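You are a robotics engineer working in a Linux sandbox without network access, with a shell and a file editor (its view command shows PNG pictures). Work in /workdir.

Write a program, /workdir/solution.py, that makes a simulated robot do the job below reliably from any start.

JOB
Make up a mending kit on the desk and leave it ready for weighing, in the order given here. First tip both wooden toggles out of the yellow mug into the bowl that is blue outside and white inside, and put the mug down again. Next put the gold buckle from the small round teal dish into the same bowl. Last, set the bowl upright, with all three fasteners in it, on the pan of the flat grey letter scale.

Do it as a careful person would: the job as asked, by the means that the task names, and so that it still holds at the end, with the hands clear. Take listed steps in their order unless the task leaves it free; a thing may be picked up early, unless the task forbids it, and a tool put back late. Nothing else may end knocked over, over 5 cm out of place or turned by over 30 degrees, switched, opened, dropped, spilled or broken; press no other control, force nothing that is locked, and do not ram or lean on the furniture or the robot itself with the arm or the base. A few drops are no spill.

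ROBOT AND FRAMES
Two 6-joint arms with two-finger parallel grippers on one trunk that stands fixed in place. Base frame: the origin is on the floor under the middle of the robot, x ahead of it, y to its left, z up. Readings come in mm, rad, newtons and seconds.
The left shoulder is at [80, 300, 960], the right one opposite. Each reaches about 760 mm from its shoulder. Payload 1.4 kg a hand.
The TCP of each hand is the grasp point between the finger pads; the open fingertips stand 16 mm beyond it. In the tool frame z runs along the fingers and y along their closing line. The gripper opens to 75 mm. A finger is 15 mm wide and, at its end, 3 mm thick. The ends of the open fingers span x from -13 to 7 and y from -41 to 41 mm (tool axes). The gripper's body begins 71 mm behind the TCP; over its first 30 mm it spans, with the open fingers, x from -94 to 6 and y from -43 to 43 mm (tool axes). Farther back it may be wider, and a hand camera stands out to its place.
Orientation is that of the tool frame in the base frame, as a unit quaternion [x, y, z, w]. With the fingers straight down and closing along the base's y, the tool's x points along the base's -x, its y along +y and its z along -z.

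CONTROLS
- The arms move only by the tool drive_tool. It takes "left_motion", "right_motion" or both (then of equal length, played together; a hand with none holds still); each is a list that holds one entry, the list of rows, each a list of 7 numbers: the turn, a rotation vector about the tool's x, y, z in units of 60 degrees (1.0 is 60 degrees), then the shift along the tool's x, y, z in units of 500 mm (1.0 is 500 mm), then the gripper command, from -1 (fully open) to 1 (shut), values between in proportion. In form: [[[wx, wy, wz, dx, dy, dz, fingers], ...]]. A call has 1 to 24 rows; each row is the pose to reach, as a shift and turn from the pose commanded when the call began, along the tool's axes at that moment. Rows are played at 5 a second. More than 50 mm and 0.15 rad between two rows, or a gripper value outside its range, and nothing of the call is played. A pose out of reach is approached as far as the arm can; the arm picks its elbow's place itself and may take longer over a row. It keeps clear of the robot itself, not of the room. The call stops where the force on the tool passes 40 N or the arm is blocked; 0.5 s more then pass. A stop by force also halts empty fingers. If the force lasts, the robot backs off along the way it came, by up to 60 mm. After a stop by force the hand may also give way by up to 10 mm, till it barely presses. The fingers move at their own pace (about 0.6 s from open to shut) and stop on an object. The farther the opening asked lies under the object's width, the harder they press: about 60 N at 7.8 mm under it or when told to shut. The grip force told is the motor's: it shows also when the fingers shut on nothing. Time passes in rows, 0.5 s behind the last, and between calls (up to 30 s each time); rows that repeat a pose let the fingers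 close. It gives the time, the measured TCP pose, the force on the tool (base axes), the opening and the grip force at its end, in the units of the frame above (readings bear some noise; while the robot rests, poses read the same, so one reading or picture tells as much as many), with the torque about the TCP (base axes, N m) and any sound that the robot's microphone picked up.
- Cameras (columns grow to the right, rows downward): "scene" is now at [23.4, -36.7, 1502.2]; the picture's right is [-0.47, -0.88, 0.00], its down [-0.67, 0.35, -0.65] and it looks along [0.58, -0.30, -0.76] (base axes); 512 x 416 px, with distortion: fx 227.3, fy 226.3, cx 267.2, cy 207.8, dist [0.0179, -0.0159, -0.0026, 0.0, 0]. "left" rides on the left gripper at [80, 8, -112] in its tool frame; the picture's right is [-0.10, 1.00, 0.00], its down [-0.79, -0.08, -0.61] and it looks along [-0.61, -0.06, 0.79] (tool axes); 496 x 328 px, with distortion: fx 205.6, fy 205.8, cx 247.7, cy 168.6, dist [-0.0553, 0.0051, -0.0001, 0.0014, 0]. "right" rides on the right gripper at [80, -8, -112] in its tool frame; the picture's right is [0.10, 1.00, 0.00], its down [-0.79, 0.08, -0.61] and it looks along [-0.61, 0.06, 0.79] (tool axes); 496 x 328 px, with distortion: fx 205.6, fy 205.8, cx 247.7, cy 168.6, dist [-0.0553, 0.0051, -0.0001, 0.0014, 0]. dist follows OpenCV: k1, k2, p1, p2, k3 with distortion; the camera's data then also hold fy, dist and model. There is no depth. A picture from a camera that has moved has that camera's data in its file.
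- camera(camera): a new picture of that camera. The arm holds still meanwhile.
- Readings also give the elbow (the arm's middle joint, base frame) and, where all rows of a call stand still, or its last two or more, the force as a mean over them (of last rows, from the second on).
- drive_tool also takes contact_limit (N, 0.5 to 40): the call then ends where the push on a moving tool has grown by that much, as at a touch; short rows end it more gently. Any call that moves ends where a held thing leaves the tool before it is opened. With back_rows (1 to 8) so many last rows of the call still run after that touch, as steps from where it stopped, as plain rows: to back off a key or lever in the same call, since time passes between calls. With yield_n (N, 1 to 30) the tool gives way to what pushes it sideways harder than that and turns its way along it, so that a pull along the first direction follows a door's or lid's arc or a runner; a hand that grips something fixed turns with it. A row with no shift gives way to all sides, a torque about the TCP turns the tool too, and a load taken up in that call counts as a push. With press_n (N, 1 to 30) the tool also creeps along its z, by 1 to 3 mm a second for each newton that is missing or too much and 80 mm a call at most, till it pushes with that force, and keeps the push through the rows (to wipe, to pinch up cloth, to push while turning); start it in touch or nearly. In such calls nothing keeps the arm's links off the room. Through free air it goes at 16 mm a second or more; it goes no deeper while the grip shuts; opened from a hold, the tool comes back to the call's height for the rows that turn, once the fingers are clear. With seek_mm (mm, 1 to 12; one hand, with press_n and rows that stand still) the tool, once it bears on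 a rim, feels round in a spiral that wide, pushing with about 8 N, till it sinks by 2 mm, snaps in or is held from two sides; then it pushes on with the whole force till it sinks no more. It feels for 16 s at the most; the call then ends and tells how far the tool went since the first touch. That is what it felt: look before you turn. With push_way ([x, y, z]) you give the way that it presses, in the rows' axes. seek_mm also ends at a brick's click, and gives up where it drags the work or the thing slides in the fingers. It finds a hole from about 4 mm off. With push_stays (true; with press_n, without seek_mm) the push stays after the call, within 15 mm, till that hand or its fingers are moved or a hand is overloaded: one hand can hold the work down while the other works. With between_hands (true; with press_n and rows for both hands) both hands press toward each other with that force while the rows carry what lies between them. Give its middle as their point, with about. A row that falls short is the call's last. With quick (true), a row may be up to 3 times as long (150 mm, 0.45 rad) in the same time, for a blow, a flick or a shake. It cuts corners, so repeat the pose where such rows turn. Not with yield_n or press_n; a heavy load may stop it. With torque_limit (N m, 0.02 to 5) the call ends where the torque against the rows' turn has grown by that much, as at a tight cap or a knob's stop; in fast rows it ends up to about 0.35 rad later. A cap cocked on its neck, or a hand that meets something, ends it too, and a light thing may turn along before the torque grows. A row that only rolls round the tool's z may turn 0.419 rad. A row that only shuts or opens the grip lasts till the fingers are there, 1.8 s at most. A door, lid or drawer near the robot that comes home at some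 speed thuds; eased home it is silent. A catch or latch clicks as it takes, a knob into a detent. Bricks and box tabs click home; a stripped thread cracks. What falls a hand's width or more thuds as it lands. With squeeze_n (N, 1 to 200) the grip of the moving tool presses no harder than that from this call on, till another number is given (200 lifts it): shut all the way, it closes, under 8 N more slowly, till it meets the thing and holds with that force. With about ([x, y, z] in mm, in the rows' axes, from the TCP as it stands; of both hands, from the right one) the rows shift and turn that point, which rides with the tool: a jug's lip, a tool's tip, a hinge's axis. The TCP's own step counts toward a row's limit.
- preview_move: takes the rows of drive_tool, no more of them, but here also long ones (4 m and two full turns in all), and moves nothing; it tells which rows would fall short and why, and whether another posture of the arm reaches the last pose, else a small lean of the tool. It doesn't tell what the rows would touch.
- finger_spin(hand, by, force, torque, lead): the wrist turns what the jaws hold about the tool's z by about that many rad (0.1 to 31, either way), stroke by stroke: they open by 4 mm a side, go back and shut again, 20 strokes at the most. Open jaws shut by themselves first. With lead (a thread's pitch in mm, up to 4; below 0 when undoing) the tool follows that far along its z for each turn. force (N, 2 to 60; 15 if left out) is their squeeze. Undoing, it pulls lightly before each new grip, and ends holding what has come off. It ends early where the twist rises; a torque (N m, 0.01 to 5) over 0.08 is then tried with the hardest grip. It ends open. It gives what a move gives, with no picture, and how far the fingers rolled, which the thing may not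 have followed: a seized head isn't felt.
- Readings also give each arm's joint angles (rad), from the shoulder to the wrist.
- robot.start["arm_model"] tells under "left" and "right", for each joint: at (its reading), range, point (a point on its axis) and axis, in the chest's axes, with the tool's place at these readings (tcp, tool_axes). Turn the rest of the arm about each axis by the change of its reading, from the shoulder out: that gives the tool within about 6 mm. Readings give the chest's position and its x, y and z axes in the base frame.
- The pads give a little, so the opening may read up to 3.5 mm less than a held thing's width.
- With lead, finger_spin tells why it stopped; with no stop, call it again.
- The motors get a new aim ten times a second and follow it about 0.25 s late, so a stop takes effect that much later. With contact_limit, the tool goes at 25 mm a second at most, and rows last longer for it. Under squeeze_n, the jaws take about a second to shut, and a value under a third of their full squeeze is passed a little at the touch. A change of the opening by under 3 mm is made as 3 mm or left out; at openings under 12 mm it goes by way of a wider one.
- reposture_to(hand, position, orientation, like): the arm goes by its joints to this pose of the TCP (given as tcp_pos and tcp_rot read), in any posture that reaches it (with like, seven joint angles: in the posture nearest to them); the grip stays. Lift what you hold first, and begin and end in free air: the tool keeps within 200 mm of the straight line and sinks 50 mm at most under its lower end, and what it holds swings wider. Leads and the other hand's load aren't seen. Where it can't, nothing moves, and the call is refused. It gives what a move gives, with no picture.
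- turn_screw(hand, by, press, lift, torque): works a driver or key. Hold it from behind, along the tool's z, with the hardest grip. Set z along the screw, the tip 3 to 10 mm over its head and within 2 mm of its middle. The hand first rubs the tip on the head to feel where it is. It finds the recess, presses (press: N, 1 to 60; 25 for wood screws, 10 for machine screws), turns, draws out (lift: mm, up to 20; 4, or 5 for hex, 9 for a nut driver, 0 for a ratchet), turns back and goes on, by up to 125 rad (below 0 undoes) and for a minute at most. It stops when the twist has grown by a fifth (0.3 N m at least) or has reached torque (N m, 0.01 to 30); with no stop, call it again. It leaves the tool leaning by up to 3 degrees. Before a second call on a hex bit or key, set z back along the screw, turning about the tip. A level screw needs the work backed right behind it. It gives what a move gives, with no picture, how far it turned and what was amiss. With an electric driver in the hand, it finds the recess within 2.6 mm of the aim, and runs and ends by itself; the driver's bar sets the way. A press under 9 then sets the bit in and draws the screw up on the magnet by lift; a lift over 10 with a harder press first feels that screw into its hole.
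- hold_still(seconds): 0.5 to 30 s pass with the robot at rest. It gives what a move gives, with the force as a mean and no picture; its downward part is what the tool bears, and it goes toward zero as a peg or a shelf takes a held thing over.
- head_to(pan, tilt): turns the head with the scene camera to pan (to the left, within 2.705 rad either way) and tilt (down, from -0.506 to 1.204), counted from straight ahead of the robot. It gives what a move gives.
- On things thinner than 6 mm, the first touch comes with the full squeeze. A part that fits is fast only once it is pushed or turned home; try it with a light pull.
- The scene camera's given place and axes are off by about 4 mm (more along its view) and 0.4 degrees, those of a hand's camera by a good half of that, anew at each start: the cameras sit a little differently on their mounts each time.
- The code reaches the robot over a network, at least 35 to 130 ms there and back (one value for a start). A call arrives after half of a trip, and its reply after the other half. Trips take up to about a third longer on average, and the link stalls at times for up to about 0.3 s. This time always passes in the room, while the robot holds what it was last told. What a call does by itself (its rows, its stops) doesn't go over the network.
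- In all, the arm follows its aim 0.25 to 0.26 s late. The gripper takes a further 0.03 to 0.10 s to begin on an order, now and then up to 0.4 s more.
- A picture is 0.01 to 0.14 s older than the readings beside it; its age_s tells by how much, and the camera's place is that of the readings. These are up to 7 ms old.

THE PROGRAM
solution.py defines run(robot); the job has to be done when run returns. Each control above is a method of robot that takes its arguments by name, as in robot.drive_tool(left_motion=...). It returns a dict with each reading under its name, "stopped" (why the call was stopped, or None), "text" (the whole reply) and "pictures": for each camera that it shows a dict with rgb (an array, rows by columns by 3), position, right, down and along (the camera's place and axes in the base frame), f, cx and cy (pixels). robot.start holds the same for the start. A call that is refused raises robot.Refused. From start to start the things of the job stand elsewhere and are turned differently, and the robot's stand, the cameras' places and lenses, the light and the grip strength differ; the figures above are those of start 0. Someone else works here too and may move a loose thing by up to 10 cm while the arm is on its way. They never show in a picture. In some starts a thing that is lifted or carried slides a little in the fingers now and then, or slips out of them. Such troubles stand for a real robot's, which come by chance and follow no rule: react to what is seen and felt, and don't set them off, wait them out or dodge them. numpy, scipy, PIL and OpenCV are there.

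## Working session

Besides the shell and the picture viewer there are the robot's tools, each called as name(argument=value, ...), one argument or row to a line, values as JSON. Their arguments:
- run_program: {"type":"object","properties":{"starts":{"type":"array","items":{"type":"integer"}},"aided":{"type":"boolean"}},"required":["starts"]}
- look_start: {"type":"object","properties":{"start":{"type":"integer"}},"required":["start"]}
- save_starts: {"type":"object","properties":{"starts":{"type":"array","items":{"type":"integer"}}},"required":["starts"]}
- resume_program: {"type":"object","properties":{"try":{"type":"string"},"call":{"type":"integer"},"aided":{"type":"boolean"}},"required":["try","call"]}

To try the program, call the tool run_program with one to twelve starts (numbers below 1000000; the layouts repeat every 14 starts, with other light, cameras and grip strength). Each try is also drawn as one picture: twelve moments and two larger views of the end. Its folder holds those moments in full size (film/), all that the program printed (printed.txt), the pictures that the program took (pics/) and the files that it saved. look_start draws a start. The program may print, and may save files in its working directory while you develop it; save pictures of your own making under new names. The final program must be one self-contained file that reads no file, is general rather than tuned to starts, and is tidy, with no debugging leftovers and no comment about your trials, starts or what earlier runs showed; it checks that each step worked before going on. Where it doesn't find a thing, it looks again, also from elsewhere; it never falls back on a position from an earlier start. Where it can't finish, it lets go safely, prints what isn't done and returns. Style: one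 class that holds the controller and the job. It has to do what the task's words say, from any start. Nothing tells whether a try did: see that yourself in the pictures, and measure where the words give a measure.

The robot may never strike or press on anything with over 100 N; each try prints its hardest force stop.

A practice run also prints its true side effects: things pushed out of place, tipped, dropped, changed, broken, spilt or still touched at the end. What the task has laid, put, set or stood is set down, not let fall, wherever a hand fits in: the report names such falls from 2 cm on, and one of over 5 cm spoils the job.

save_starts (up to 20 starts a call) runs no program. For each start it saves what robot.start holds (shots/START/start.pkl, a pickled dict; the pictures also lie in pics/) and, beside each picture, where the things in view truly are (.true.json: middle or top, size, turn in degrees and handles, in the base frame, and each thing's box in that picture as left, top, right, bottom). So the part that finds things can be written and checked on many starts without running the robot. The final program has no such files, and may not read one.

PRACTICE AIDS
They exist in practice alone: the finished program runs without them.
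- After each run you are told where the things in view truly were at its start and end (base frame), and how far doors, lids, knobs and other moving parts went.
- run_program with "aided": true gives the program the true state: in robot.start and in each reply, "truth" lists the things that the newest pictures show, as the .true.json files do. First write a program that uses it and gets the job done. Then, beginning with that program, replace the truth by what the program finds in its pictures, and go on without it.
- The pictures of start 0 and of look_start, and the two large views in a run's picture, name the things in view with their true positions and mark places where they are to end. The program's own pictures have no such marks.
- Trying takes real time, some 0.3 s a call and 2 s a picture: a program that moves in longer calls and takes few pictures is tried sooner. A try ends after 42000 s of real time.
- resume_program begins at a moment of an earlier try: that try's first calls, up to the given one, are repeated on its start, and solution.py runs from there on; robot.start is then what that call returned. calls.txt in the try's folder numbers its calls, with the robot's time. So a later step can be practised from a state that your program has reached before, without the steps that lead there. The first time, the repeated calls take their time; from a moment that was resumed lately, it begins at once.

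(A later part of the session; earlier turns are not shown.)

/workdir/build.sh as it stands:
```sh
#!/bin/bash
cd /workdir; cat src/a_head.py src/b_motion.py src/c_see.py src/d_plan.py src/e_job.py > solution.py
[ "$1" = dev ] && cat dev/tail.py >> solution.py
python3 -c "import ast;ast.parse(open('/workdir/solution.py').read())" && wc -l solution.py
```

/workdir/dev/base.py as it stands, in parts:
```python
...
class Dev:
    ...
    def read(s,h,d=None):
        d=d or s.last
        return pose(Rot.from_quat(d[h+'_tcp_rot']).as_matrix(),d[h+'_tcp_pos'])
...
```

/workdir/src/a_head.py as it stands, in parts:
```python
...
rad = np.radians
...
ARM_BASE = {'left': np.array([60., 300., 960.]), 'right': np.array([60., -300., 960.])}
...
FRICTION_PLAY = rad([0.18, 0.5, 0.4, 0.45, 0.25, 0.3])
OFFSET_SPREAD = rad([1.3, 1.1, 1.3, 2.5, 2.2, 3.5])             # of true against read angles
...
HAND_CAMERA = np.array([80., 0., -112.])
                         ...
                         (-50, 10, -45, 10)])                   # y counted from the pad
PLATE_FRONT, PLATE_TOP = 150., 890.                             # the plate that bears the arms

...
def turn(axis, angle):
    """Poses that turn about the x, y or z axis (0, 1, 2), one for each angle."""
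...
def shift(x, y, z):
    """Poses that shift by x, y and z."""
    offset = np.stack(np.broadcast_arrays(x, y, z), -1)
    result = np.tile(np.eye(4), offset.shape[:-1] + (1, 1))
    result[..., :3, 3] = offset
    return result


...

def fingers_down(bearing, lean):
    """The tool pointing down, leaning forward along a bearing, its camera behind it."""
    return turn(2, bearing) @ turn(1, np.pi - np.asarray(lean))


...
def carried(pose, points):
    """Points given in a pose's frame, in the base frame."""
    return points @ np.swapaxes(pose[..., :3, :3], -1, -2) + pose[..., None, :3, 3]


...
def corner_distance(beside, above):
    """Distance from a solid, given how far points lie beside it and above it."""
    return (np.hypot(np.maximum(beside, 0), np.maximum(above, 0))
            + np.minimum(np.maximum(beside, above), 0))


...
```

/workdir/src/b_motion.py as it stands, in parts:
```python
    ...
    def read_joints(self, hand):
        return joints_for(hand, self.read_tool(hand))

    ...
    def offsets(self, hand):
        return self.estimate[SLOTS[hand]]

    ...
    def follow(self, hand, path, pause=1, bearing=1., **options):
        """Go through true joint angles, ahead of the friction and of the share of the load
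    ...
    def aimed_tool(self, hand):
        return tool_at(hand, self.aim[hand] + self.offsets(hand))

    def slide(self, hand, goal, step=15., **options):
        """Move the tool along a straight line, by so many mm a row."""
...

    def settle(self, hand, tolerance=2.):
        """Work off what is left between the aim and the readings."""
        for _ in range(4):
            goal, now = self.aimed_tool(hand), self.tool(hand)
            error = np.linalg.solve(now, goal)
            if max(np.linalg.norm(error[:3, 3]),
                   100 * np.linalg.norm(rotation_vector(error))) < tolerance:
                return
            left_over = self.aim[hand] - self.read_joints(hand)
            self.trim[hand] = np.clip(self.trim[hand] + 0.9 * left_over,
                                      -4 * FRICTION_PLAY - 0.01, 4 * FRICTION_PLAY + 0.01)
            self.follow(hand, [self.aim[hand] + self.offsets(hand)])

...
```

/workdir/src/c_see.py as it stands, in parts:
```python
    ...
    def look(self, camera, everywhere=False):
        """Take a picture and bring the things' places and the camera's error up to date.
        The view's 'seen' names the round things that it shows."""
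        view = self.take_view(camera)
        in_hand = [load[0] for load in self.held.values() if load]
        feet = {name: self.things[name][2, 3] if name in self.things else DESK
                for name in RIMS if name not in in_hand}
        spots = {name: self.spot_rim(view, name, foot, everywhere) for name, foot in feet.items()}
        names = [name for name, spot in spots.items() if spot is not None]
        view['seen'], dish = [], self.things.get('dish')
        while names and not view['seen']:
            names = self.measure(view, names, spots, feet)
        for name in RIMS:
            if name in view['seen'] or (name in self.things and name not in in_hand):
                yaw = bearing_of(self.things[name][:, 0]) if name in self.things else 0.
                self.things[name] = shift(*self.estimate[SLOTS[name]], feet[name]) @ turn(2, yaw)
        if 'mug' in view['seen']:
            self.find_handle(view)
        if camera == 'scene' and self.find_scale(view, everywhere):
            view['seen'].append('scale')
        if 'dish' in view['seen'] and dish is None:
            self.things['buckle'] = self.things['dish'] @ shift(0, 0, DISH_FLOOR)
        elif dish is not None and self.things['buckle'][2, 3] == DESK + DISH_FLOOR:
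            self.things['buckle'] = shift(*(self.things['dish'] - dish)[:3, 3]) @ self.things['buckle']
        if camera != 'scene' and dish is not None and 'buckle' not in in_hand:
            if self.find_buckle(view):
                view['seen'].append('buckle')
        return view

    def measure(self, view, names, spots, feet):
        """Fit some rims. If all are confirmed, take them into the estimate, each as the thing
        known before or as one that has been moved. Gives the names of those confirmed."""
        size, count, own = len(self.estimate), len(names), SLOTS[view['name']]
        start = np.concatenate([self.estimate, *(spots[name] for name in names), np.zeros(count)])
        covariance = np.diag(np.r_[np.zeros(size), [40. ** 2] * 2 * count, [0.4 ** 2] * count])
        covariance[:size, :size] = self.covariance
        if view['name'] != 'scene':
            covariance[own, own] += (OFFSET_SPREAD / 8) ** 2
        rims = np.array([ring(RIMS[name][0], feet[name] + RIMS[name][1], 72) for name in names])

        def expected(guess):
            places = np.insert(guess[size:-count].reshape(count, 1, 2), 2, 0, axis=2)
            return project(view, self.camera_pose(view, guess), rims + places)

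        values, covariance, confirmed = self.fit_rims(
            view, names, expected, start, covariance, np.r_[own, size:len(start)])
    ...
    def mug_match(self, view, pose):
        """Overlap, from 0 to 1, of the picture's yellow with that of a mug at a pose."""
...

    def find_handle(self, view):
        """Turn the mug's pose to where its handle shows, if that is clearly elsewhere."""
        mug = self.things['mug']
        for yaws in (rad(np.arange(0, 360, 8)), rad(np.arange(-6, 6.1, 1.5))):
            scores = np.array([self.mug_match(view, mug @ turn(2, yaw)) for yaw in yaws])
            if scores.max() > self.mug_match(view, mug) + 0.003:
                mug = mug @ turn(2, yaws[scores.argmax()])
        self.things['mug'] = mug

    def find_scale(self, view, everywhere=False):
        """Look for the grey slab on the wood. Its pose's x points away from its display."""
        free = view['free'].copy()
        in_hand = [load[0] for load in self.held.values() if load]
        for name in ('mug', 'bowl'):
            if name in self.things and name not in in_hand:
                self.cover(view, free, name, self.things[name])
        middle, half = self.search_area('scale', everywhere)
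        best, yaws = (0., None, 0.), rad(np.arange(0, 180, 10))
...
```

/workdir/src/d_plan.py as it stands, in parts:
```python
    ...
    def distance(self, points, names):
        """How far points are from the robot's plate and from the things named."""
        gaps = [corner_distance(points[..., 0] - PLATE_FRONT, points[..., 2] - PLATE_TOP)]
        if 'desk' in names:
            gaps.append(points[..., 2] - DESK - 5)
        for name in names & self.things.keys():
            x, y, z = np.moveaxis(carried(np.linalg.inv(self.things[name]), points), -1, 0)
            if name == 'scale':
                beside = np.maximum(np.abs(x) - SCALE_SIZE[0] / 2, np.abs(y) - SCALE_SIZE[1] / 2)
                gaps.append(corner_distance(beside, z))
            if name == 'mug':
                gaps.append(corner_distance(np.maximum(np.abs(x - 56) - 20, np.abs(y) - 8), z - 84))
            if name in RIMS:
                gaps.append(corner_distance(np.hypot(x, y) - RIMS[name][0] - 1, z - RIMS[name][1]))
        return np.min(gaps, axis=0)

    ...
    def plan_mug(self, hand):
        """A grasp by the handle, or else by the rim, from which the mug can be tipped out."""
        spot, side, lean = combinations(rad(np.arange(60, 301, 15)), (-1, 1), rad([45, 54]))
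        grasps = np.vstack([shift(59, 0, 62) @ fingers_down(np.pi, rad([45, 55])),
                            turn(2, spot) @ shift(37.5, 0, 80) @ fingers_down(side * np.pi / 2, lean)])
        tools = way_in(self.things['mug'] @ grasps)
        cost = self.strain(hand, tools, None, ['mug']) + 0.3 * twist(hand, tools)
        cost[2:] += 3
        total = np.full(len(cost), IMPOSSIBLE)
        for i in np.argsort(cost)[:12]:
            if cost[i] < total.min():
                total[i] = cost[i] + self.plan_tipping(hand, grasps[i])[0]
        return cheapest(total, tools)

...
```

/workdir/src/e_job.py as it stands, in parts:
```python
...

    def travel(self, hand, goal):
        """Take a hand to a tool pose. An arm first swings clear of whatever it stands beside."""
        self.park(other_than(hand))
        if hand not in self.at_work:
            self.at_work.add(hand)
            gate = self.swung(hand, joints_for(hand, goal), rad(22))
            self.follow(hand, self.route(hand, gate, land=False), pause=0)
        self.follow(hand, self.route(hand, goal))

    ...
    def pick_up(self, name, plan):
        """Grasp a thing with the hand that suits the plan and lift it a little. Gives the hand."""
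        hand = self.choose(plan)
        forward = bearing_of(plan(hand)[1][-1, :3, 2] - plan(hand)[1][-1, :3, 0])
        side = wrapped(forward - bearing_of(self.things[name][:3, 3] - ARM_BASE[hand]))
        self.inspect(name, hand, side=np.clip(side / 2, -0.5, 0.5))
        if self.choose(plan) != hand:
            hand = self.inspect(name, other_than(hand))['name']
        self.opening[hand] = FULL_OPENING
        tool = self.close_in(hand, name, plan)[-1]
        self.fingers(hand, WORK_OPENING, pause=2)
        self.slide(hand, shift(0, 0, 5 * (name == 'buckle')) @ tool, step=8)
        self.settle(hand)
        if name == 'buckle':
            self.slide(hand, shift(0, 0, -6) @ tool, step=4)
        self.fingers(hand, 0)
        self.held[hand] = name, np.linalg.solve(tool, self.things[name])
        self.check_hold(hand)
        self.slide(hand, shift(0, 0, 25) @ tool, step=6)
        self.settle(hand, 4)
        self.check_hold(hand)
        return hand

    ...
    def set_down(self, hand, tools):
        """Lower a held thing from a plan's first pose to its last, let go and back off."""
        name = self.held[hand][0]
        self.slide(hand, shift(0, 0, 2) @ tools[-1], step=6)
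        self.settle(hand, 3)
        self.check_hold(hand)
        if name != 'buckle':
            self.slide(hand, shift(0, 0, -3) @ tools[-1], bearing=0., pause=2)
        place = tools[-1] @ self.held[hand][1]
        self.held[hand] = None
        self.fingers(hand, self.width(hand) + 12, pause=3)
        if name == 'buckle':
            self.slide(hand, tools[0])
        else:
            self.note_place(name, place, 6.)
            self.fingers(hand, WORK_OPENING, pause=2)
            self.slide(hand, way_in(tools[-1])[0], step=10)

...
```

```bash
cd /workdir && python3 - <<'E'
import re
p='src/a_head.py';s=open(p).read()
s=s.replace("PLATE_FRONT, PLATE_TOP = 150., 890.                             # the plate that bears the arms",
"PLATE_FRONT, PLATE_TOP = 165., 835.                             # the plate that bears the arms\nBASE_RADIUS, BASE_TOP = 60., 1010.")
open(p,'w').write(s)

p='src/b_motion.py';s=open(p).read()
a=s.index("    def settle");b=s.index("    def fingers")
s=s[:a]+'''    def lag(self, hand):
        """Where the tool is, counted from where it is aimed."""
        return (self.tool(hand) - self.aimed_tool(hand))[:3, 3]

    def settle(self, hand, tolerance=2.5):
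        """Work off what is left between the aim and the readings: first the play that friction
        gives a joint, then, once the joint is free to follow, the rest."""
        for _ in range(4):
            if np.linalg.norm(self.lag(hand)) < tolerance:
                return
            left_over = self.aim[hand] - self.read_joints(hand)
            play = np.clip(self.play[hand] + 4 * left_over, -FRICTION_PLAY, FRICTION_PLAY)
            following = np.abs(play - self.play[hand]) < 0.4 * FRICTION_PLAY
            self.trim[hand] = np.clip(self.trim[hand] + 0.8 * left_over * following, -0.04, 0.04)
            self.play[hand] = play
            self.follow(hand, [self.aim[hand] + self.offsets(hand)])

    def touch_down(self, hand):
        """Go down till the fingertips bear on something, as the tool's lag tells."""
        for _ in range(5):
            missing = 11 - self.lag(hand)[2]
            if missing < 2:
                return
            self.slide(hand, shift(0, 0, -min(missing, 9)) @ self.aimed_tool(hand), step=4)
        raise RuntimeError(f'the {hand} hand feels nothing under its fingers')

'''+s[b:]
open(p,'w').write(s)

p='src/c_see.py';s=open(p).read()
a=s.index("    def find_handle");b=s.index("    def find_scale")
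s=s[:a]+'''    def find_handle(self, view, known):
        """Turn the mug's pose to where its handle shows; far only if that is clearly better."""
        mug = self.things['mug']
        for yaws, gain in ((rad(np.arange(0, 360, 8)), 0.025 * known),
                           (rad(np.arange(-7.5, 7.6, 1.5)), 0.004)):
            scores = np.array([self.mug_match(view, mug @ turn(2, yaw)) for yaw in yaws])
            if scores.max() > self.mug_match(view, mug) + gain:
                mug = mug @ turn(2, yaws[scores.argmax()])
        self.things['mug'] = mug

'''+s[b:]
s=s.replace("view['seen'], dish = [], self.things.get('dish')","view['seen'], dish, known = [], self.things.get('dish'), 'mug' in self.things").replace("self.find_handle(view)","self.find_handle(view, known)")
s=s.replace("(OFFSET_SPREAD / 8) ** 2","(OFFSET_SPREAD / 6) ** 2")
open(p,'w').write(s)

p='src/d_plan.py';s=open(p).read()
s=s.replace('''        if 'desk' in names:
''','''        gaps += [corner_distance(np.linalg.norm(points[..., :2] - base[:2], axis=-1) - BASE_RADIUS,
                                 points[..., 2] - BASE_TOP) for base in ARM_BASE.values()]
        if 'desk' in names:
''').replace("from the robot's plate and from","from the robot's body and from")
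s=s.replace("shift(59, 0, 62)","shift(64, 0, 66)")
open(p,'w').write(s)

p='src/e_job.py';s=open(p).read()
s=s.replace('''    def travel(self, hand, goal):''','''    def unfold(self, hand):
        """Move a hand straight outward if its camera is close to the arm's base."""
        tool, base = self.aimed_tool(hand), self.aim[hand][0]
        room = np.linalg.norm((carried(tool, HAND_CAMERA[None])[0] - ARM_BASE[hand])[:2])
        if room < BASE_RADIUS + 45:
            way = BASE_RADIUS + 75 - room
            self.slide(hand, shift(way * np.cos(base), way * np.sin(base), 0) @ tool, step=30)
            self.home[hand] = self.aim[hand]

    def travel(self, hand, goal):''')
s=s.replace('''            self.at_work.add(hand)
''','''            self.at_work.add(hand)
            self.unfold(hand)
''')
s=s.replace('''        self.slide(hand, shift(0, 0, 5 * (name == 'buckle')) @ tool, step=8)
        self.settle(hand)
        if name == 'buckle':
            self.slide(hand, shift(0, 0, -6) @ tool, step=4)
''','''        self.slide(hand, shift(0, 0, 7 * (name == 'buckle')) @ tool, step=8)
        self.settle(hand)
        if name == 'buckle':
            self.touch_down(hand)
            tool = shift(0, 0, (self.tool(hand) - tool)[2, 3]) @ tool
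''')
s=s.replace("self.settle(hand, 3)","self.settle(hand, 5)")
open(p,'w').write(s)
E
python3 t_mock.py 2>&1 | grep -v "^The mending" | cut -c1-150; ./build.sh dev
```

```text
Trouble: the right hand feels nothing under its fingers
0  [55,23] [34,23] mug:right [14,20,z114] [14,20,z107] [21,21] [27,20] [40,19] [61,21] [60,21] [36,22] bowl:right [14,8,z41] [53,7] 91 471 1.1s
Trouble: the left hand feels nothing under its fingers
1  [55,15] [35,15] mug:right [12,21,z126] [12,21,z123] [18,14] [34,14] [39,15] [45,14] [61,14] [33,17] bowl:right [14,7,z66] [58,11] 86 471 1.0s
Trouble: the right hand feels nothing under its fingers
2  [55,18] [34,18] mug:right [10,22,z126] [12,22,z125] [20,17] [24,17] [30,11] [46,17] [61,17] [33,15] bowl:right [13,7,z38] [58,11] 86 456 1.1s
Trouble: the left hand feels nothing under its fingers
3  [58,25] [34,14] mug:right [15,-0,z122] [18,-0,z128] [16,8] [36,8] [40,7] [53,8] [61,8] [32,23] bowl:right [12,5,z36] [58,10] 94 484 0.9s
Trouble: the left hand feels nothing under its fingers
4  [47,6] [13,10] mug:left [14,10,z108] [16,10,z105] [35,17] [25,8] [41,8] [52,8] [60,17] [35,15] bowl:left [16,10,z38] [42,6] 95 492 2.0s
Trouble: the right hand feels nothing under its fingers
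5  [56,13] [34,13] mug:right [15,20,z114] [13,20,z106] [22,16] [26,16] [40,9] [46,16] [61,16] [33,16] bowl:right [14,7,z38] [58,11] 80 427 1.0s
Trouble: the left hand feels nothing under its fingers
6  [51,10] [26,10] mug:left [16,8,z111] [12,8,z105] [32,12] [40,12] [40,11] [58,12] [29,12] [32,22] bowl:right [15,6,z59] [52,11] 95 470 1.0s
Trouble: the right hand feels nothing under its fingers
7  [59,11] [35,11] mug:right [16,11,z110] [12,11,z100] [20,8] [23,8] [37,12] [49,11] [60,11] [34,21] bowl:left [13,9,z36] [58,13] 99 468 1.0s
Trouble: the right hand feels nothing under its fingers
8  [55,17] [35,17] mug:right [13,13,z112] [13,13,z106] [19,13] [38,13] [40,13] [49,13] [61,13] [33,17] bowl:right [13,8,z37] [58,12] 84 441 0.9s
Trouble: the right hand feels nothing under its fingers
9  [74,9] [35,9] mug:right [16,11,z115] [12,11,z105] [20,10] [30,10] [40,10] [49,10] [49,10] [34,11] bowl:left [13,9,z57] [58,12] 95 478 0.9s
Trouble: the left hand feels nothing under its fingers
10  [32,24] [33,5] mug:right [10,8,z121] [13,8,z126] [18,5] [21,10] [41,16] [19,10] [61,10] [35,14] bowl:right [16,9,z40] [54,8] 86 468 1.2s
Trouble: the right hand feels nothing under its fingers
11  [55,17] [34,17] mug:right [15,22,z114] [13,22,z107] [18,18] [26,18] [40,14] [44,18] [61,18] [32,14] bowl:right [13,11,z37] [46,7] 84 425 1.0s
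Trouble: the right hand feels nothing under its fingers
12  [59,11] [35,11] mug:right [16,12,z113] [12,12,z110] [29,9] [43,9] [31,7] [82,9] [55,9] [34,12] bowl:left [13,5,z37] [58,9] 98 477 0.8s
Trouble: the left hand feels nothing under its fingers
13  [59,8] [28,8] mug:left [16,13,z109] [12,13,z100] [26,14] [24,14] [34,12] [49,14] [17,14] [32,15] bowl:right [16,9,z40] [54,14] 98 470 1.0s
1278 solution.py
```

```bash
cd /workdir && ls && wc -l src/*.py solution.py && cat build.sh && cat src/a_head.py
```

```text
build.sh
dev
mont.py
pics
replay.py
runs
shots
show.py
solution.py
src
start0
t_err.py
t_err2.py
t_geo.py
t_lay.py
t_log.py
t_m4.py
t_mock.py
t_p4.py
t_plan.py
t_plan2.py
t_plan3.py
t_rep.py
t_scene.py
truth.py
v
   279 src/a_head.py
   120 src/b_motion.py
   359 src/c_see.py
   173 src/d_plan.py
   280 src/e_job.py
  1278 solution.py
  2489 total
#!/bin/bash
cd /workdir; cat src/a_head.py src/b_motion.py src/c_see.py src/d_plan.py src/e_job.py > solution.py
[ "$1" = dev ] && cat dev/tail.py >> solution.py
python3 -c "import ast;ast.parse(open('/workdir/solution.py').read())" && wc -l solution.py
"""Make up a mending kit: toggles and buckle into the bowl, the bowl onto the scale.

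Lengths are in mm and angles in rad. Poses are 4 x 4 matrices in the base frame. The frame of
a thing has its origin under the thing's middle and z upward; the mug's x points to its handle.
"""
import cv2
import numpy as np
from scipy.spatial.transform import Rotation

rad = np.radians
HANDS = ('left', 'right')

# The arms. Joints are counted as on the right arm, the wrist's swing from its middle.
ARM_BASE = {'left': np.array([60., 300., 960.]), 'right': np.array([60., -300., 960.])}
JOINT_AXES = (2, 1, 1, 1, 0, 2)
LINKS = np.array([[20., 0, 0], [0, 0, 264], [-60, 0, 245], [0, 0, 74], [0, 0, 0],
                  [43.9, 0, 166.2]])
JOINT_LOW = np.array([-2.5, -1.535, 0.42, -1.535, -1.535, -2.059])
JOINT_HIGH = np.array([2.5, 2.059, 3.054, 1.535, 1.535, 2.059])
STIFFNESS = np.array([80e3, 80e3, 80e3, 10e3, 10e3, 10e3])      # N mm per rad
FRICTION_PLAY = rad([0.18, 0.5, 0.4, 0.45, 0.25, 0.3])
OFFSET_SPREAD = rad([1.3, 1.1, 1.3, 2.5, 2.2, 3.5])             # of true against read angles
FULL_OPENING, WORK_OPENING = 75., 46.
FINGER_TIP = 16.
HAND_CAMERA = np.array([80., 0., -112.])
HAND_BALLS = np.array([(x, y, -86, 16) for x in (-9, -44, -79) for y in (-38, 0, 38)]
                      + [(-44, 0, -125, 36), (-44, 0, -166, 42), (80, 0, -112, 26),
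                         (40, 0, -108, 14)], float)              # x, y, z, radius in tool axes
FINGER_BALLS = np.array([(-3., 4, 9, 7), (-3, 6, -15, 9), (-22, 6, -15, 9), (-3, 10, -45, 10),
                         (-50, 10, -45, 10)])                   # y counted from the pad
PLATE_FRONT, PLATE_TOP = 165., 835.                             # the plate that bears the arms
BASE_RADIUS, BASE_TOP = 60., 1010.

# The things.
DESK = 760.
RIMS = {'mug': (37.8, 95.), 'bowl': (74., 68.), 'dish': (54., 22.)}     # radius, height
MUG_RADIUS, MUG_HEIGHT = 39., 95.
HANDLE = np.array([(40., 70), (52, 80), (63, 74), (71, 55), (66, 35), (54, 20), (40, 14)])
BOWL_WALL = np.array([(30., 0), (48, 16), (61, 31), (70, 50), (75, 68)])
BOWL_FLOOR, DISH_FLOOR = 7., 4.
BUCKLE_SIZE = (32., 24.)
TOGGLE_SIZE = (34., 11.)
SCALE_SIZE, SCALE_HEIGHT, PAN_SHIFT = (220., 170.), 18., 18.
WEIGHTS = {'mug': (3.2, 45.), 'bowl': (3., 30.), 'buckle': (0., 2.)}    # N, height of its centre
BOWL_GRIP, BOWL_SLOPE = (69., 0., 52.), rad(20)     # a point in the bowl's wall, the wall's slope
TILTS = rad(np.linspace(60, 134, 19))               # of the mug, on its way over the bowl
GRIP_WIDTHS = {'mug': (1.5, 30.), 'bowl': (1.5, 20.), 'buckle': (2., 42.)}
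IMPOSSIBLE = 100.                                   # the cost of a plan that cannot be followed

# Where the estimate keeps the error of each camera and the place of each round thing.
SLOTS = {'scene': np.arange(0, 6), 'left': np.arange(6, 12), 'right': np.arange(12, 18),
         'mug': np.arange(18, 20), 'bowl': np.arange(20, 22), 'dish': np.arange(22, 24)}


def turn(axis, angle):
    """Poses that turn about the x, y or z axis (0, 1, 2), one for each angle."""
    angle = np.asarray(angle, float)
    result = np.tile(np.eye(4), angle.shape + (1, 1))
    i, j = (axis + 1) % 3, (axis + 2) % 3
    result[..., i, i] = result[..., j, j] = np.cos(angle)
    result[..., j, i] = np.sin(angle)
    result[..., i, j] = -np.sin(angle)
    return result


def shift(x, y, z):
    """Poses that shift by x, y and z."""
    offset = np.stack(np.broadcast_arrays(x, y, z), -1)
    result = np.tile(np.eye(4), offset.shape[:-1] + (1, 1))
    result[..., :3, 3] = offset
    return result


def pose_from(rotation, position):
    result = shift(*position)
    result[:3, :3] = rotation.as_matrix()
    return result


def rotation_vector(pose):
    return Rotation.from_matrix(pose[:3, :3]).as_rotvec()


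def fingers_down(bearing, lean):
    """The tool pointing down, leaning forward along a bearing, its camera behind it."""
    return turn(2, bearing) @ turn(1, np.pi - np.asarray(lean))


def way_in(tools):
    """For each grasp, the pose from which the tool goes into it, and the grasp itself."""
    return np.stack([shift(0, 0, 15) @ tools @ shift(0, 0, -50), tools], -3)


def way_down(tools, height):
    return np.stack([shift(0, 0, height) @ tools, tools], -3)


def cheapest(costs, choices):
    best = np.argmin(costs)
    return costs[best], choices[best]


def other_than(hand):
    return HANDS[hand == 'left']


def carried(pose, points):
    """Points given in a pose's frame, in the base frame."""
    return points @ np.swapaxes(pose[..., :3, :3], -1, -2) + pose[..., None, :3, 3]


def ring(radius, height, count=24):
    angle = np.linspace(0, 2 * np.pi, count, endpoint=False)
    return np.stack([radius * np.cos(angle), radius * np.sin(angle), np.full(count, height)], 1)


def combinations(*choices):
    return [grid.ravel() for grid in np.meshgrid(*choices, indexing='ij')]


def bearing_of(vector):
    return np.arctan2(vector[..., 1], vector[..., 0])


def wrapped(angle):
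    return (angle + np.pi) % (2 * np.pi) - np.pi


def ramp(value, zero, one):
    return np.clip((value - zero) / (one - zero), 0, 1)


def corner_distance(beside, above):
    """Distance from a solid, given how far points lie beside it and above it."""
    return (np.hypot(np.maximum(beside, 0), np.maximum(above, 0))
            + np.minimum(np.maximum(beside, above), 0))


def arm_frames(hand, joints):
    """The frames of the six joints and of the tool."""
    frames, frame = [], shift(*ARM_BASE[hand])
    for i, axis in enumerate(JOINT_AXES):
        frames.append(frame @ turn(axis, joints[..., i]))
        frame = frames[-1] @ shift(*LINKS[i])
    return frames + [frame]


def tool_at(hand, joints):
    return arm_frames(hand, joints)[-1]


def joints_for(hand, tool):
    """Joint angles for tool poses; beyond its reach the elbow comes out under its limit."""
    x_axis, y_axis, z_axis = (tool[..., :3, i] for i in range(3))
    wrist = tool[..., :3, 3] - tool[..., :3, :3] @ LINKS[5] - ARM_BASE[hand]
    base = np.arctan2(wrist[..., 1], wrist[..., 0])
    cos, sin = np.cos(base), np.sin(base)
    swing = np.arcsin(np.clip(z_axis[..., 0] * sin - z_axis[..., 1] * cos, -1, 1))
    pitch = np.arctan2(z_axis[..., 0] * cos + z_axis[..., 1] * sin, z_axis[..., 2])
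    out = np.hypot(wrist[..., 0], wrist[..., 1]) - LINKS[0, 0] - LINKS[3, 2] * np.sin(pitch)
    up = wrist[..., 2] - LINKS[3, 2] * np.cos(pitch)
    upper, fore = np.linalg.norm(LINKS[1:3], axis=1)
    bend = np.arccos(np.clip((out ** 2 + up ** 2 - upper ** 2 - fore ** 2) / (2 * upper * fore),
                             -1, 1))
    shoulder = np.arctan2(out, up) - np.arctan2(fore * np.sin(bend), upper + fore * np.cos(bend))
    elbow = bend - np.arctan2(LINKS[2, 0], LINKS[2, 2])
    swing_axis = np.stack([np.cos(pitch) * cos, np.cos(pitch) * sin, -np.sin(pitch)], -1)
    roll = np.arctan2(-(swing_axis * y_axis).sum(-1), (swing_axis * x_axis).sum(-1))
    return np.stack([base, shoulder, elbow, wrapped(pitch - shoulder - elbow), swing, roll], -1)


def twist(hand, tools):
    """How far the wrist is swung and rolled at the end of each row of tool poses."""
    return np.linalg.norm(joints_for(hand, tools[:, -1])[:, 4:], axis=1)


def outline(name):
    """Points on the outside of a thing, in its own frame."""
    if name == 'mug':
        rings = [ring(MUG_RADIUS, z, 16) for z in np.linspace(0, MUG_HEIGHT, 4)]
        return np.vstack(rings + [np.insert(HANDLE[1:-1] + (5, 0), 1, 0, axis=1)])
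    if name == 'bowl':
        return np.vstack([ring(radius, z, 20) for radius, z in BOWL_WALL])
    return ring(np.hypot(*BUCKLE_SIZE) / 2, 2, 8)


def tipping_poses(bowl, bearing, lip, least):
    """The mug tilting toward a bearing over the bowl. Its lip, at an angle from the handle,
    sinks with its wall just above the bowl's rim, down to a least height over that rim."""
    height = bowl[2, 3] + RIMS['bowl'][1] + np.maximum(16 + 50 / np.tan(TILTS), least)
    return (shift(bowl[0, 3], bowl[1, 3], height) @ turn(2, bearing) @ shift(-25, 0, 0)
            @ turn(1, TILTS) @ shift(-MUG_RADIUS, 0, -MUG_HEIGHT) @ turn(2, -lip))


def project(view, camera, points):
    """Pixels of points in a picture taken from a camera pose; far off where there are none."""
    local = (np.asarray(points, float) - camera[:3, 3]) @ camera[:3, :3]
    depth = np.maximum(local[..., 2], 1.)
    x, y = local[..., 0] / depth, local[..., 1] / depth
    k1, k2, p1, p2, k3 = view.get('dist', np.zeros(5))
    r2 = np.minimum(x * x + y * y, 3.)
    gain = 1 + r2 * (k1 + r2 * (k2 + r2 * k3))
    x, y = (x * gain + 2 * p1 * x * y + p2 * (r2 + 2 * x * x) * (r2 < 3),
            y * gain + 2 * p2 * x * y + p1 * (r2 + 2 * y * y) * (r2 < 3))
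    pixels = np.stack([view['cx'] + view['f'] * x, view['cy'] + view.get('fy', view['f']) * y], -1)
    return np.clip(pixels, -5000, 5000)


def sample(image, pixels):
    """An image's values at a two-dimensional array of pixels; zero outside of it."""
    return cv2.remap(image, pixels.astype(np.float32), None, cv2.INTER_LINEAR)


def paint(image, pixels, value):
    """Fill the convex hull of some pixels."""
    hull = cv2.convexHull(np.round(pixels * 16).astype(np.int32))
    cv2.fillConvexPoly(image, hull, value, shift=4)


def colour_layers(rgb):
    """How much each pixel belongs to each colour, with the cast judged from the wood in view."""
    smooth = cv2.GaussianBlur(rgb.astype(np.float32), (0, 0), 0.7)
    red, blue = (np.log((smooth[..., i] + 6) / (smooth[..., 1] + 6)) for i in (0, 2))
    wood = (red > 0.25) & (red < 0.75) & (blue < -0.3) & (blue > -0.9)
    if wood.mean() > 0.05:
        red -= np.clip(np.median(red[wood]) - 0.43, -0.1, 0.1)
        blue -= np.clip(np.median(blue[wood]) + 0.54, -0.12, 0.12)
    return {
        'smooth': smooth,
        'light': np.log(smooth[..., 1] + 6),
        'plain': (ramp(red, 0.28, 0.17) * ramp(red, -0.22, -0.12)
                  * ramp(blue, -0.62, -0.42) * ramp(blue, 0.2, 0.08)),
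        'yellow': (ramp(-blue - 1.3 * red, 0.15, 0.4) * ramp(red, -0.05, 0.05)
                   * ramp(blue, -0.45, -0.6)),
        'teal': ramp(red, -0.08, -0.22) * ramp(blue, -0.45, -0.3) * ramp(blue, 0.3, 0.15),
        'blue': ramp(blue, 0.12, 0.3),
        'wood': ramp(red, 0.17, 0.28) * ramp(-blue - 1.3 * red, 0.5, 0.25),
        'gold': np.clip(np.minimum(red, 0) - blue, -0.5, 1.5),
    }


def stencil(half, step, angle=0.):
    """Coordinates of a square grid, along and across a direction."""
    count = int(np.ceil(half / step))
    x, y = np.mgrid[-count:count + 1, -count:count + 1] * float(step)
    return x * np.cos(angle) + y * np.sin(angle), y * np.cos(angle) - x * np.sin(angle)


def share(layer, free, shape, doubt=0.12):
    """At each place, the mean of a layer under a shape; lower where little of that is seen."""
    kernel = (shape / shape.sum()).astype(np.float32)
    total, seen = (cv2.filter2D(image, -1, kernel, borderType=cv2.BORDER_CONSTANT)
                   for image in (layer * free, free))
    return total / (seen + doubt) * (1 + doubt)


def peak(score):
    return np.unravel_index(np.argmax(score), score.shape)


class MendingKit:
    """The controller and the job. A step that goes wrong raises RuntimeError and is redone."""

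    def __init__(self, robot):
        self.robot = robot
        self.reading = robot.start
        spread = np.concatenate([[4, 4, 6], [0.007] * 3, OFFSET_SPREAD, OFFSET_SPREAD, [1e3] * 6])
        self.estimate = np.zeros(len(spread))
        self.covariance = np.diag(spread ** 2)
        self.things = {}                # poses of the things as last seen or set down
        self.held = dict.fromkeys(HANDS)        # name of a held thing and its pose in the tool
        self.toggles = []               # their places, from the bowl's floor
        self.sent = {hand: self.read_tool(hand) for hand in HANDS}
        self.aim = {hand: self.read_joints(hand) for hand in HANDS}
        self.home = dict(self.aim)
        self.opening = {hand: min(self.width(hand), FULL_OPENING) for hand in HANDS}
        self.play = {hand: np.zeros(6) for hand in HANDS}
        self.trim = {hand: np.zeros(6) for hand in HANDS}
        self.at_work = set()            # hands that have left their first place
```

```bash
cd /workdir && cat src/b_motion.py && cat dev/tail.py
```

```text
    # ------------------------------------------------------------------ readings and motion

    def read_tool(self, hand):
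        return pose_from(Rotation.from_quat(self.reading[hand + '_tcp_rot']),
                         self.reading[hand + '_tcp_pos'])

    def read_joints(self, hand):
        return joints_for(hand, self.read_tool(hand))

    def width(self, hand):
        return self.reading[hand + '_gripper_width']

    def offsets(self, hand):
        return self.estimate[SLOTS[hand]]

    def joints(self, hand):
        """The true joint angles, as far as the pictures have told them."""
        return self.read_joints(hand) + self.offsets(hand)

    def tool(self, hand):
        return tool_at(hand, self.joints(hand))

    def sag(self, hand, joints, load):
        """How far the joints give way under a held thing."""
        if load is None:
            return np.zeros_like(joints)
        weight, height = WEIGHTS[load[0]]
        *frames, tool = arm_frames(hand, joints)
        centre = (tool @ load[1] @ shift(0, 0, height))[..., :3, 3]
        torques = [(np.cross(centre - frame[..., :3, 3], (0, 0, -weight))
                    * frame[..., :3, axis]).sum(-1) for frame, axis in zip(frames, JOINT_AXES)]
        return np.stack(torques, -1) / STIFFNESS

    def send(self, hand, commands, **options):
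        """Play commanded joint angles as rows, one each and more where they lie far apart."""
        poses = [self.sent[hand]]
        for goal in tool_at(hand, np.clip(commands, JOINT_LOW - (0, 0, 0.08, 0, 0, 0), JOINT_HIGH)):
            start = poses[-1]
            step = np.linalg.solve(start, goal)
            spin, way = rotation_vector(step), step[:3, 3]
            count = int(max(np.linalg.norm(way) / 48, np.linalg.norm(spin) / 0.145)) + 1
            poses += [start @ pose_from(Rotation.from_rotvec(spin * part), way * part)
                      for part in np.arange(1, count + 1) / count]
        fingers = 1 - 2 * self.opening[hand] / FULL_OPENING
        for batch in np.array_split(np.array(poses[1:]), (len(poses) + 18) // 20):
            rows = [[*map(float, rotation_vector(step) / rad(60)), *map(float, step[:3, 3] / 500),
                     float(fingers)] for step in np.linalg.solve(self.sent[hand], batch)]
            self.reading = self.robot.drive_tool(**{hand + '_motion': [rows]}, **options)
            self.sent[hand] = batch[-1]
            trouble = self.reading['stopped'] or next(
                (line for line in self.reading['text'].splitlines() if 'out of reach' in line), None)
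            if trouble:
                self.take_up_stop(hand)
                raise RuntimeError(f'the {hand} arm stopped: {trouble}')

    def take_up_stop(self, hand):
        """Go on from where the arm has come to rest."""
        self.aim[hand] = self.read_joints(hand)
        self.play[hand], self.trim[hand] = np.zeros(6), np.zeros(6)
        self.sent[hand] = tool_at(hand, self.aim[hand]
                                  - self.sag(hand, self.aim[hand], self.held[hand]))

    def follow(self, hand, path, pause=1, bearing=1., **options):
        """Go through true joint angles, ahead of the friction and of the share of the load
        that the hand is bearing."""
        path = np.vstack([path] + [path[-1]] * pause)
        sags = self.sag(hand, path, self.held[hand]) * bearing
        commands = []
        for joints, sag in zip(path - self.offsets(hand), sags):
            change = joints - self.aim[hand]
            self.play[hand] = np.clip(self.play[hand] + change / 2, -FRICTION_PLAY, FRICTION_PLAY)
            self.trim[hand] = self.trim[hand] * np.exp(-np.abs(change) / 0.3)
            self.aim[hand] = joints
            commands.append(joints - sag + self.play[hand] + self.trim[hand])
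        self.send(hand, np.array(commands), **options)

    def aimed_tool(self, hand):
        return tool_at(hand, self.aim[hand] + self.offsets(hand))

    def slide(self, hand, goal, step=15., **options):
        """Move the tool along a straight line, by so many mm a row."""
        start = self.aimed_tool(hand)
        change = np.linalg.solve(start, goal)
        spin, way = rotation_vector(change), change[:3, 3]
        count = int(max(np.linalg.norm(way), 300 * np.linalg.norm(spin)) / step) + 1
        poses = np.array([start @ pose_from(Rotation.from_rotvec(spin * part), way * part)
                          for part in np.arange(1, count + 1) / count])
        self.follow(hand, joints_for(hand, poses), **options)

    def lag(self, hand):
        """Where the tool is, counted from where it is aimed."""
        return (self.tool(hand) - self.aimed_tool(hand))[:3, 3]

    def settle(self, hand, tolerance=2.5):
        """Work off what is left between the aim and the readings: first the play that friction
        gives a joint, then, once the joint is free to follow, the rest."""
        for _ in range(4):
            if np.linalg.norm(self.lag(hand)) < tolerance:
                return
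            left_over = self.aim[hand] - self.read_joints(hand)
            play = np.clip(self.play[hand] + 4 * left_over, -FRICTION_PLAY, FRICTION_PLAY)
            following = np.abs(play - self.play[hand]) < 0.4 * FRICTION_PLAY
            self.trim[hand] = np.clip(self.trim[hand] + 0.8 * left_over * following, -0.04, 0.04)
            self.play[hand] = play
            self.follow(hand, [self.aim[hand] + self.offsets(hand)])

    def touch_down(self, hand):
        """Go down till the fingertips bear on something, as the tool's lag tells."""
        for _ in range(5):
            missing = 11 - self.lag(hand)[2]
            if missing < 2:
                return
            self.slide(hand, shift(0, 0, -min(missing, 9)) @ self.aimed_tool(hand), step=4)
        raise RuntimeError(f'the {hand} hand feels nothing under its fingers')

    def fingers(self, hand, opening, pause=3, **options):
        """Open or shut the gripper where it is."""
        self.opening[hand] = opening
        self.send(hand, np.tile(joints_for(hand, self.sent[hand]), (pause, 1)), **options)


# ---- dev logging
import pickle as _pk, traceback as _tb, time as _time
np.set_printoptions(precision=1, suppress=True, linewidth=200)
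_log, _txt = [], []
def _say(*a): _txt.append(' '.join(str(x) for x in a))
class _Spy:
    def __init__(s, r): s._r = r; s.start = r.start; s.Refused = r.Refused; s.n = 0; s.truth = r.start.get('truth'); s.pics = 0
    def __getattr__(s, name):
        f = getattr(s._r, name)
        def call(**kw):
            s.n += 1
            out = f(**kw)
            if name == 'camera': s.truth = out.get('truth')
            if out.get('stopped'): _say('  STOP', s.n, out['text'][:400].replace('\n', ' | '))
            for l in out['text'].splitlines():
                if 'sound' in l or 'heard' in l or 'microphone' in l: _say('  SOUND', s.n, l)
            _log.append((name, kw, {k: v for k, v in out.items() if k != 'pictures'}))
            return out
        return call
_N = {'mug': 'mug', 'bowl': 'cereal bowl', 'dish': 'trinket dish', 'buckle': 'belt buckle', 'scale': 'letter scale pan'}
_views = []
class _Dev(MendingKit):
    def look(self, camera, everywhere=False):
        state = _pk.dumps({k: v for k, v in self.__dict__.items() if k != 'robot'})
        v = MendingKit.look(self, camera, everywhere)
        _views.append((self.robot.n, camera, everywhere, state, {k: v[k] for k in ('rgb', 'position', 'right', 'down', 'along', 'f', 'fy', 'cx', 'cy', 'dist') if k in v}, self.robot.truth))
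        o = f'#{self.robot.n} look {camera}:'
        T = {t['name']: t for t in self.robot.truth or []}
        for n in v['seen']:
            p = self.pan() if n == 'scale' else self.things[n][:3, 3]
            t = T.get(_N[n])
            if t is None: o += f' {n}@{p[:2].round()}'; continue
            c = np.array((t.get('centre') or t['top'])[:2], float)
            y = rad(t.get('yaw', 0))
            if n == 'mug': c -= 19 * np.array([np.cos(y), np.sin(y)])
            o += f' {n}{(p[:2] - c).round()}'
            if n in ('mug', 'buckle'): o += '%+.0fdeg' % np.degrees(wrapped(bearing_of(self.things[n][:, 0]) - y))
        for k in ('scale', 'buckle'):
            if k in v: o += f' ({k} {v[k]:.2f})'
        if camera != 'scene' and 'mug' in self.things and not self.held[camera]: o += f" (match {self.mug_match(v, self.things['mug']):.2f})"
        _say(o)
        return v
    def bowl_contents(self, view):
        r = MendingKit.bowl_contents(self, view)
        _say('  contents', view.get('toggles'), view.get('gold_area'), np.array(r[0])[:, :2].round().tolist() if r[0] else [], r[1]); return r
    def settle(self, hand, tolerance=2.):
        e0 = (self.tool(hand) - self.aimed_tool(hand))[:3, 3]; n = self.robot.n
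        MendingKit.settle(self, hand, tolerance)
        _say(f'#{n} settle {hand} {e0} -> {(self.tool(hand) - self.aimed_tool(hand))[:3, 3]} in {self.robot.n - n} tcp {self.tool(hand)[:3, 3].round()}')
    def fingers(self, hand, opening, pause=3, **o):
        e0 = (self.tool(hand) - self.aimed_tool(hand))[:3, 3]
        MendingKit.fingers(self, hand, opening, pause, **o)
        _say(f"#{self.robot.n} fingers {hand} {opening:.0f} -> {self.width(hand)} err {e0} -> {(self.tool(hand) - self.aimed_tool(hand))[:3, 3]} F {self.reading.get(hand + '_wrist_force')}")
    def pick_up(self, name, plan):
        _say('PICK', name, 't', self.reading['clock']); h = MendingKit.pick_up(self, name, plan)
        _say('  offsets', h, np.degrees(self.offsets(h)), 'lean %.0f' % np.degrees(np.arccos(-self.tool(h)[2, 2])), 'w', self.width(h)); return h
    def let_go(self):
        _say('LET GO', self.robot.n); MendingKit.let_go(self)
def run(robot):
    k = _Dev(_Spy(robot))
    try: k.run()
    except Exception: print(_tb.format_exc()[-900:])
    finally:
        _say('END t', k.reading['clock'], 'calls', k.robot.n)
        open('log.txt', 'w').write('\n'.join(_txt) + '\n'); _pk.dump(_log, open('log.pkl', 'wb')); _pk.dump(_views, open('views.pkl', 'wb'))
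```

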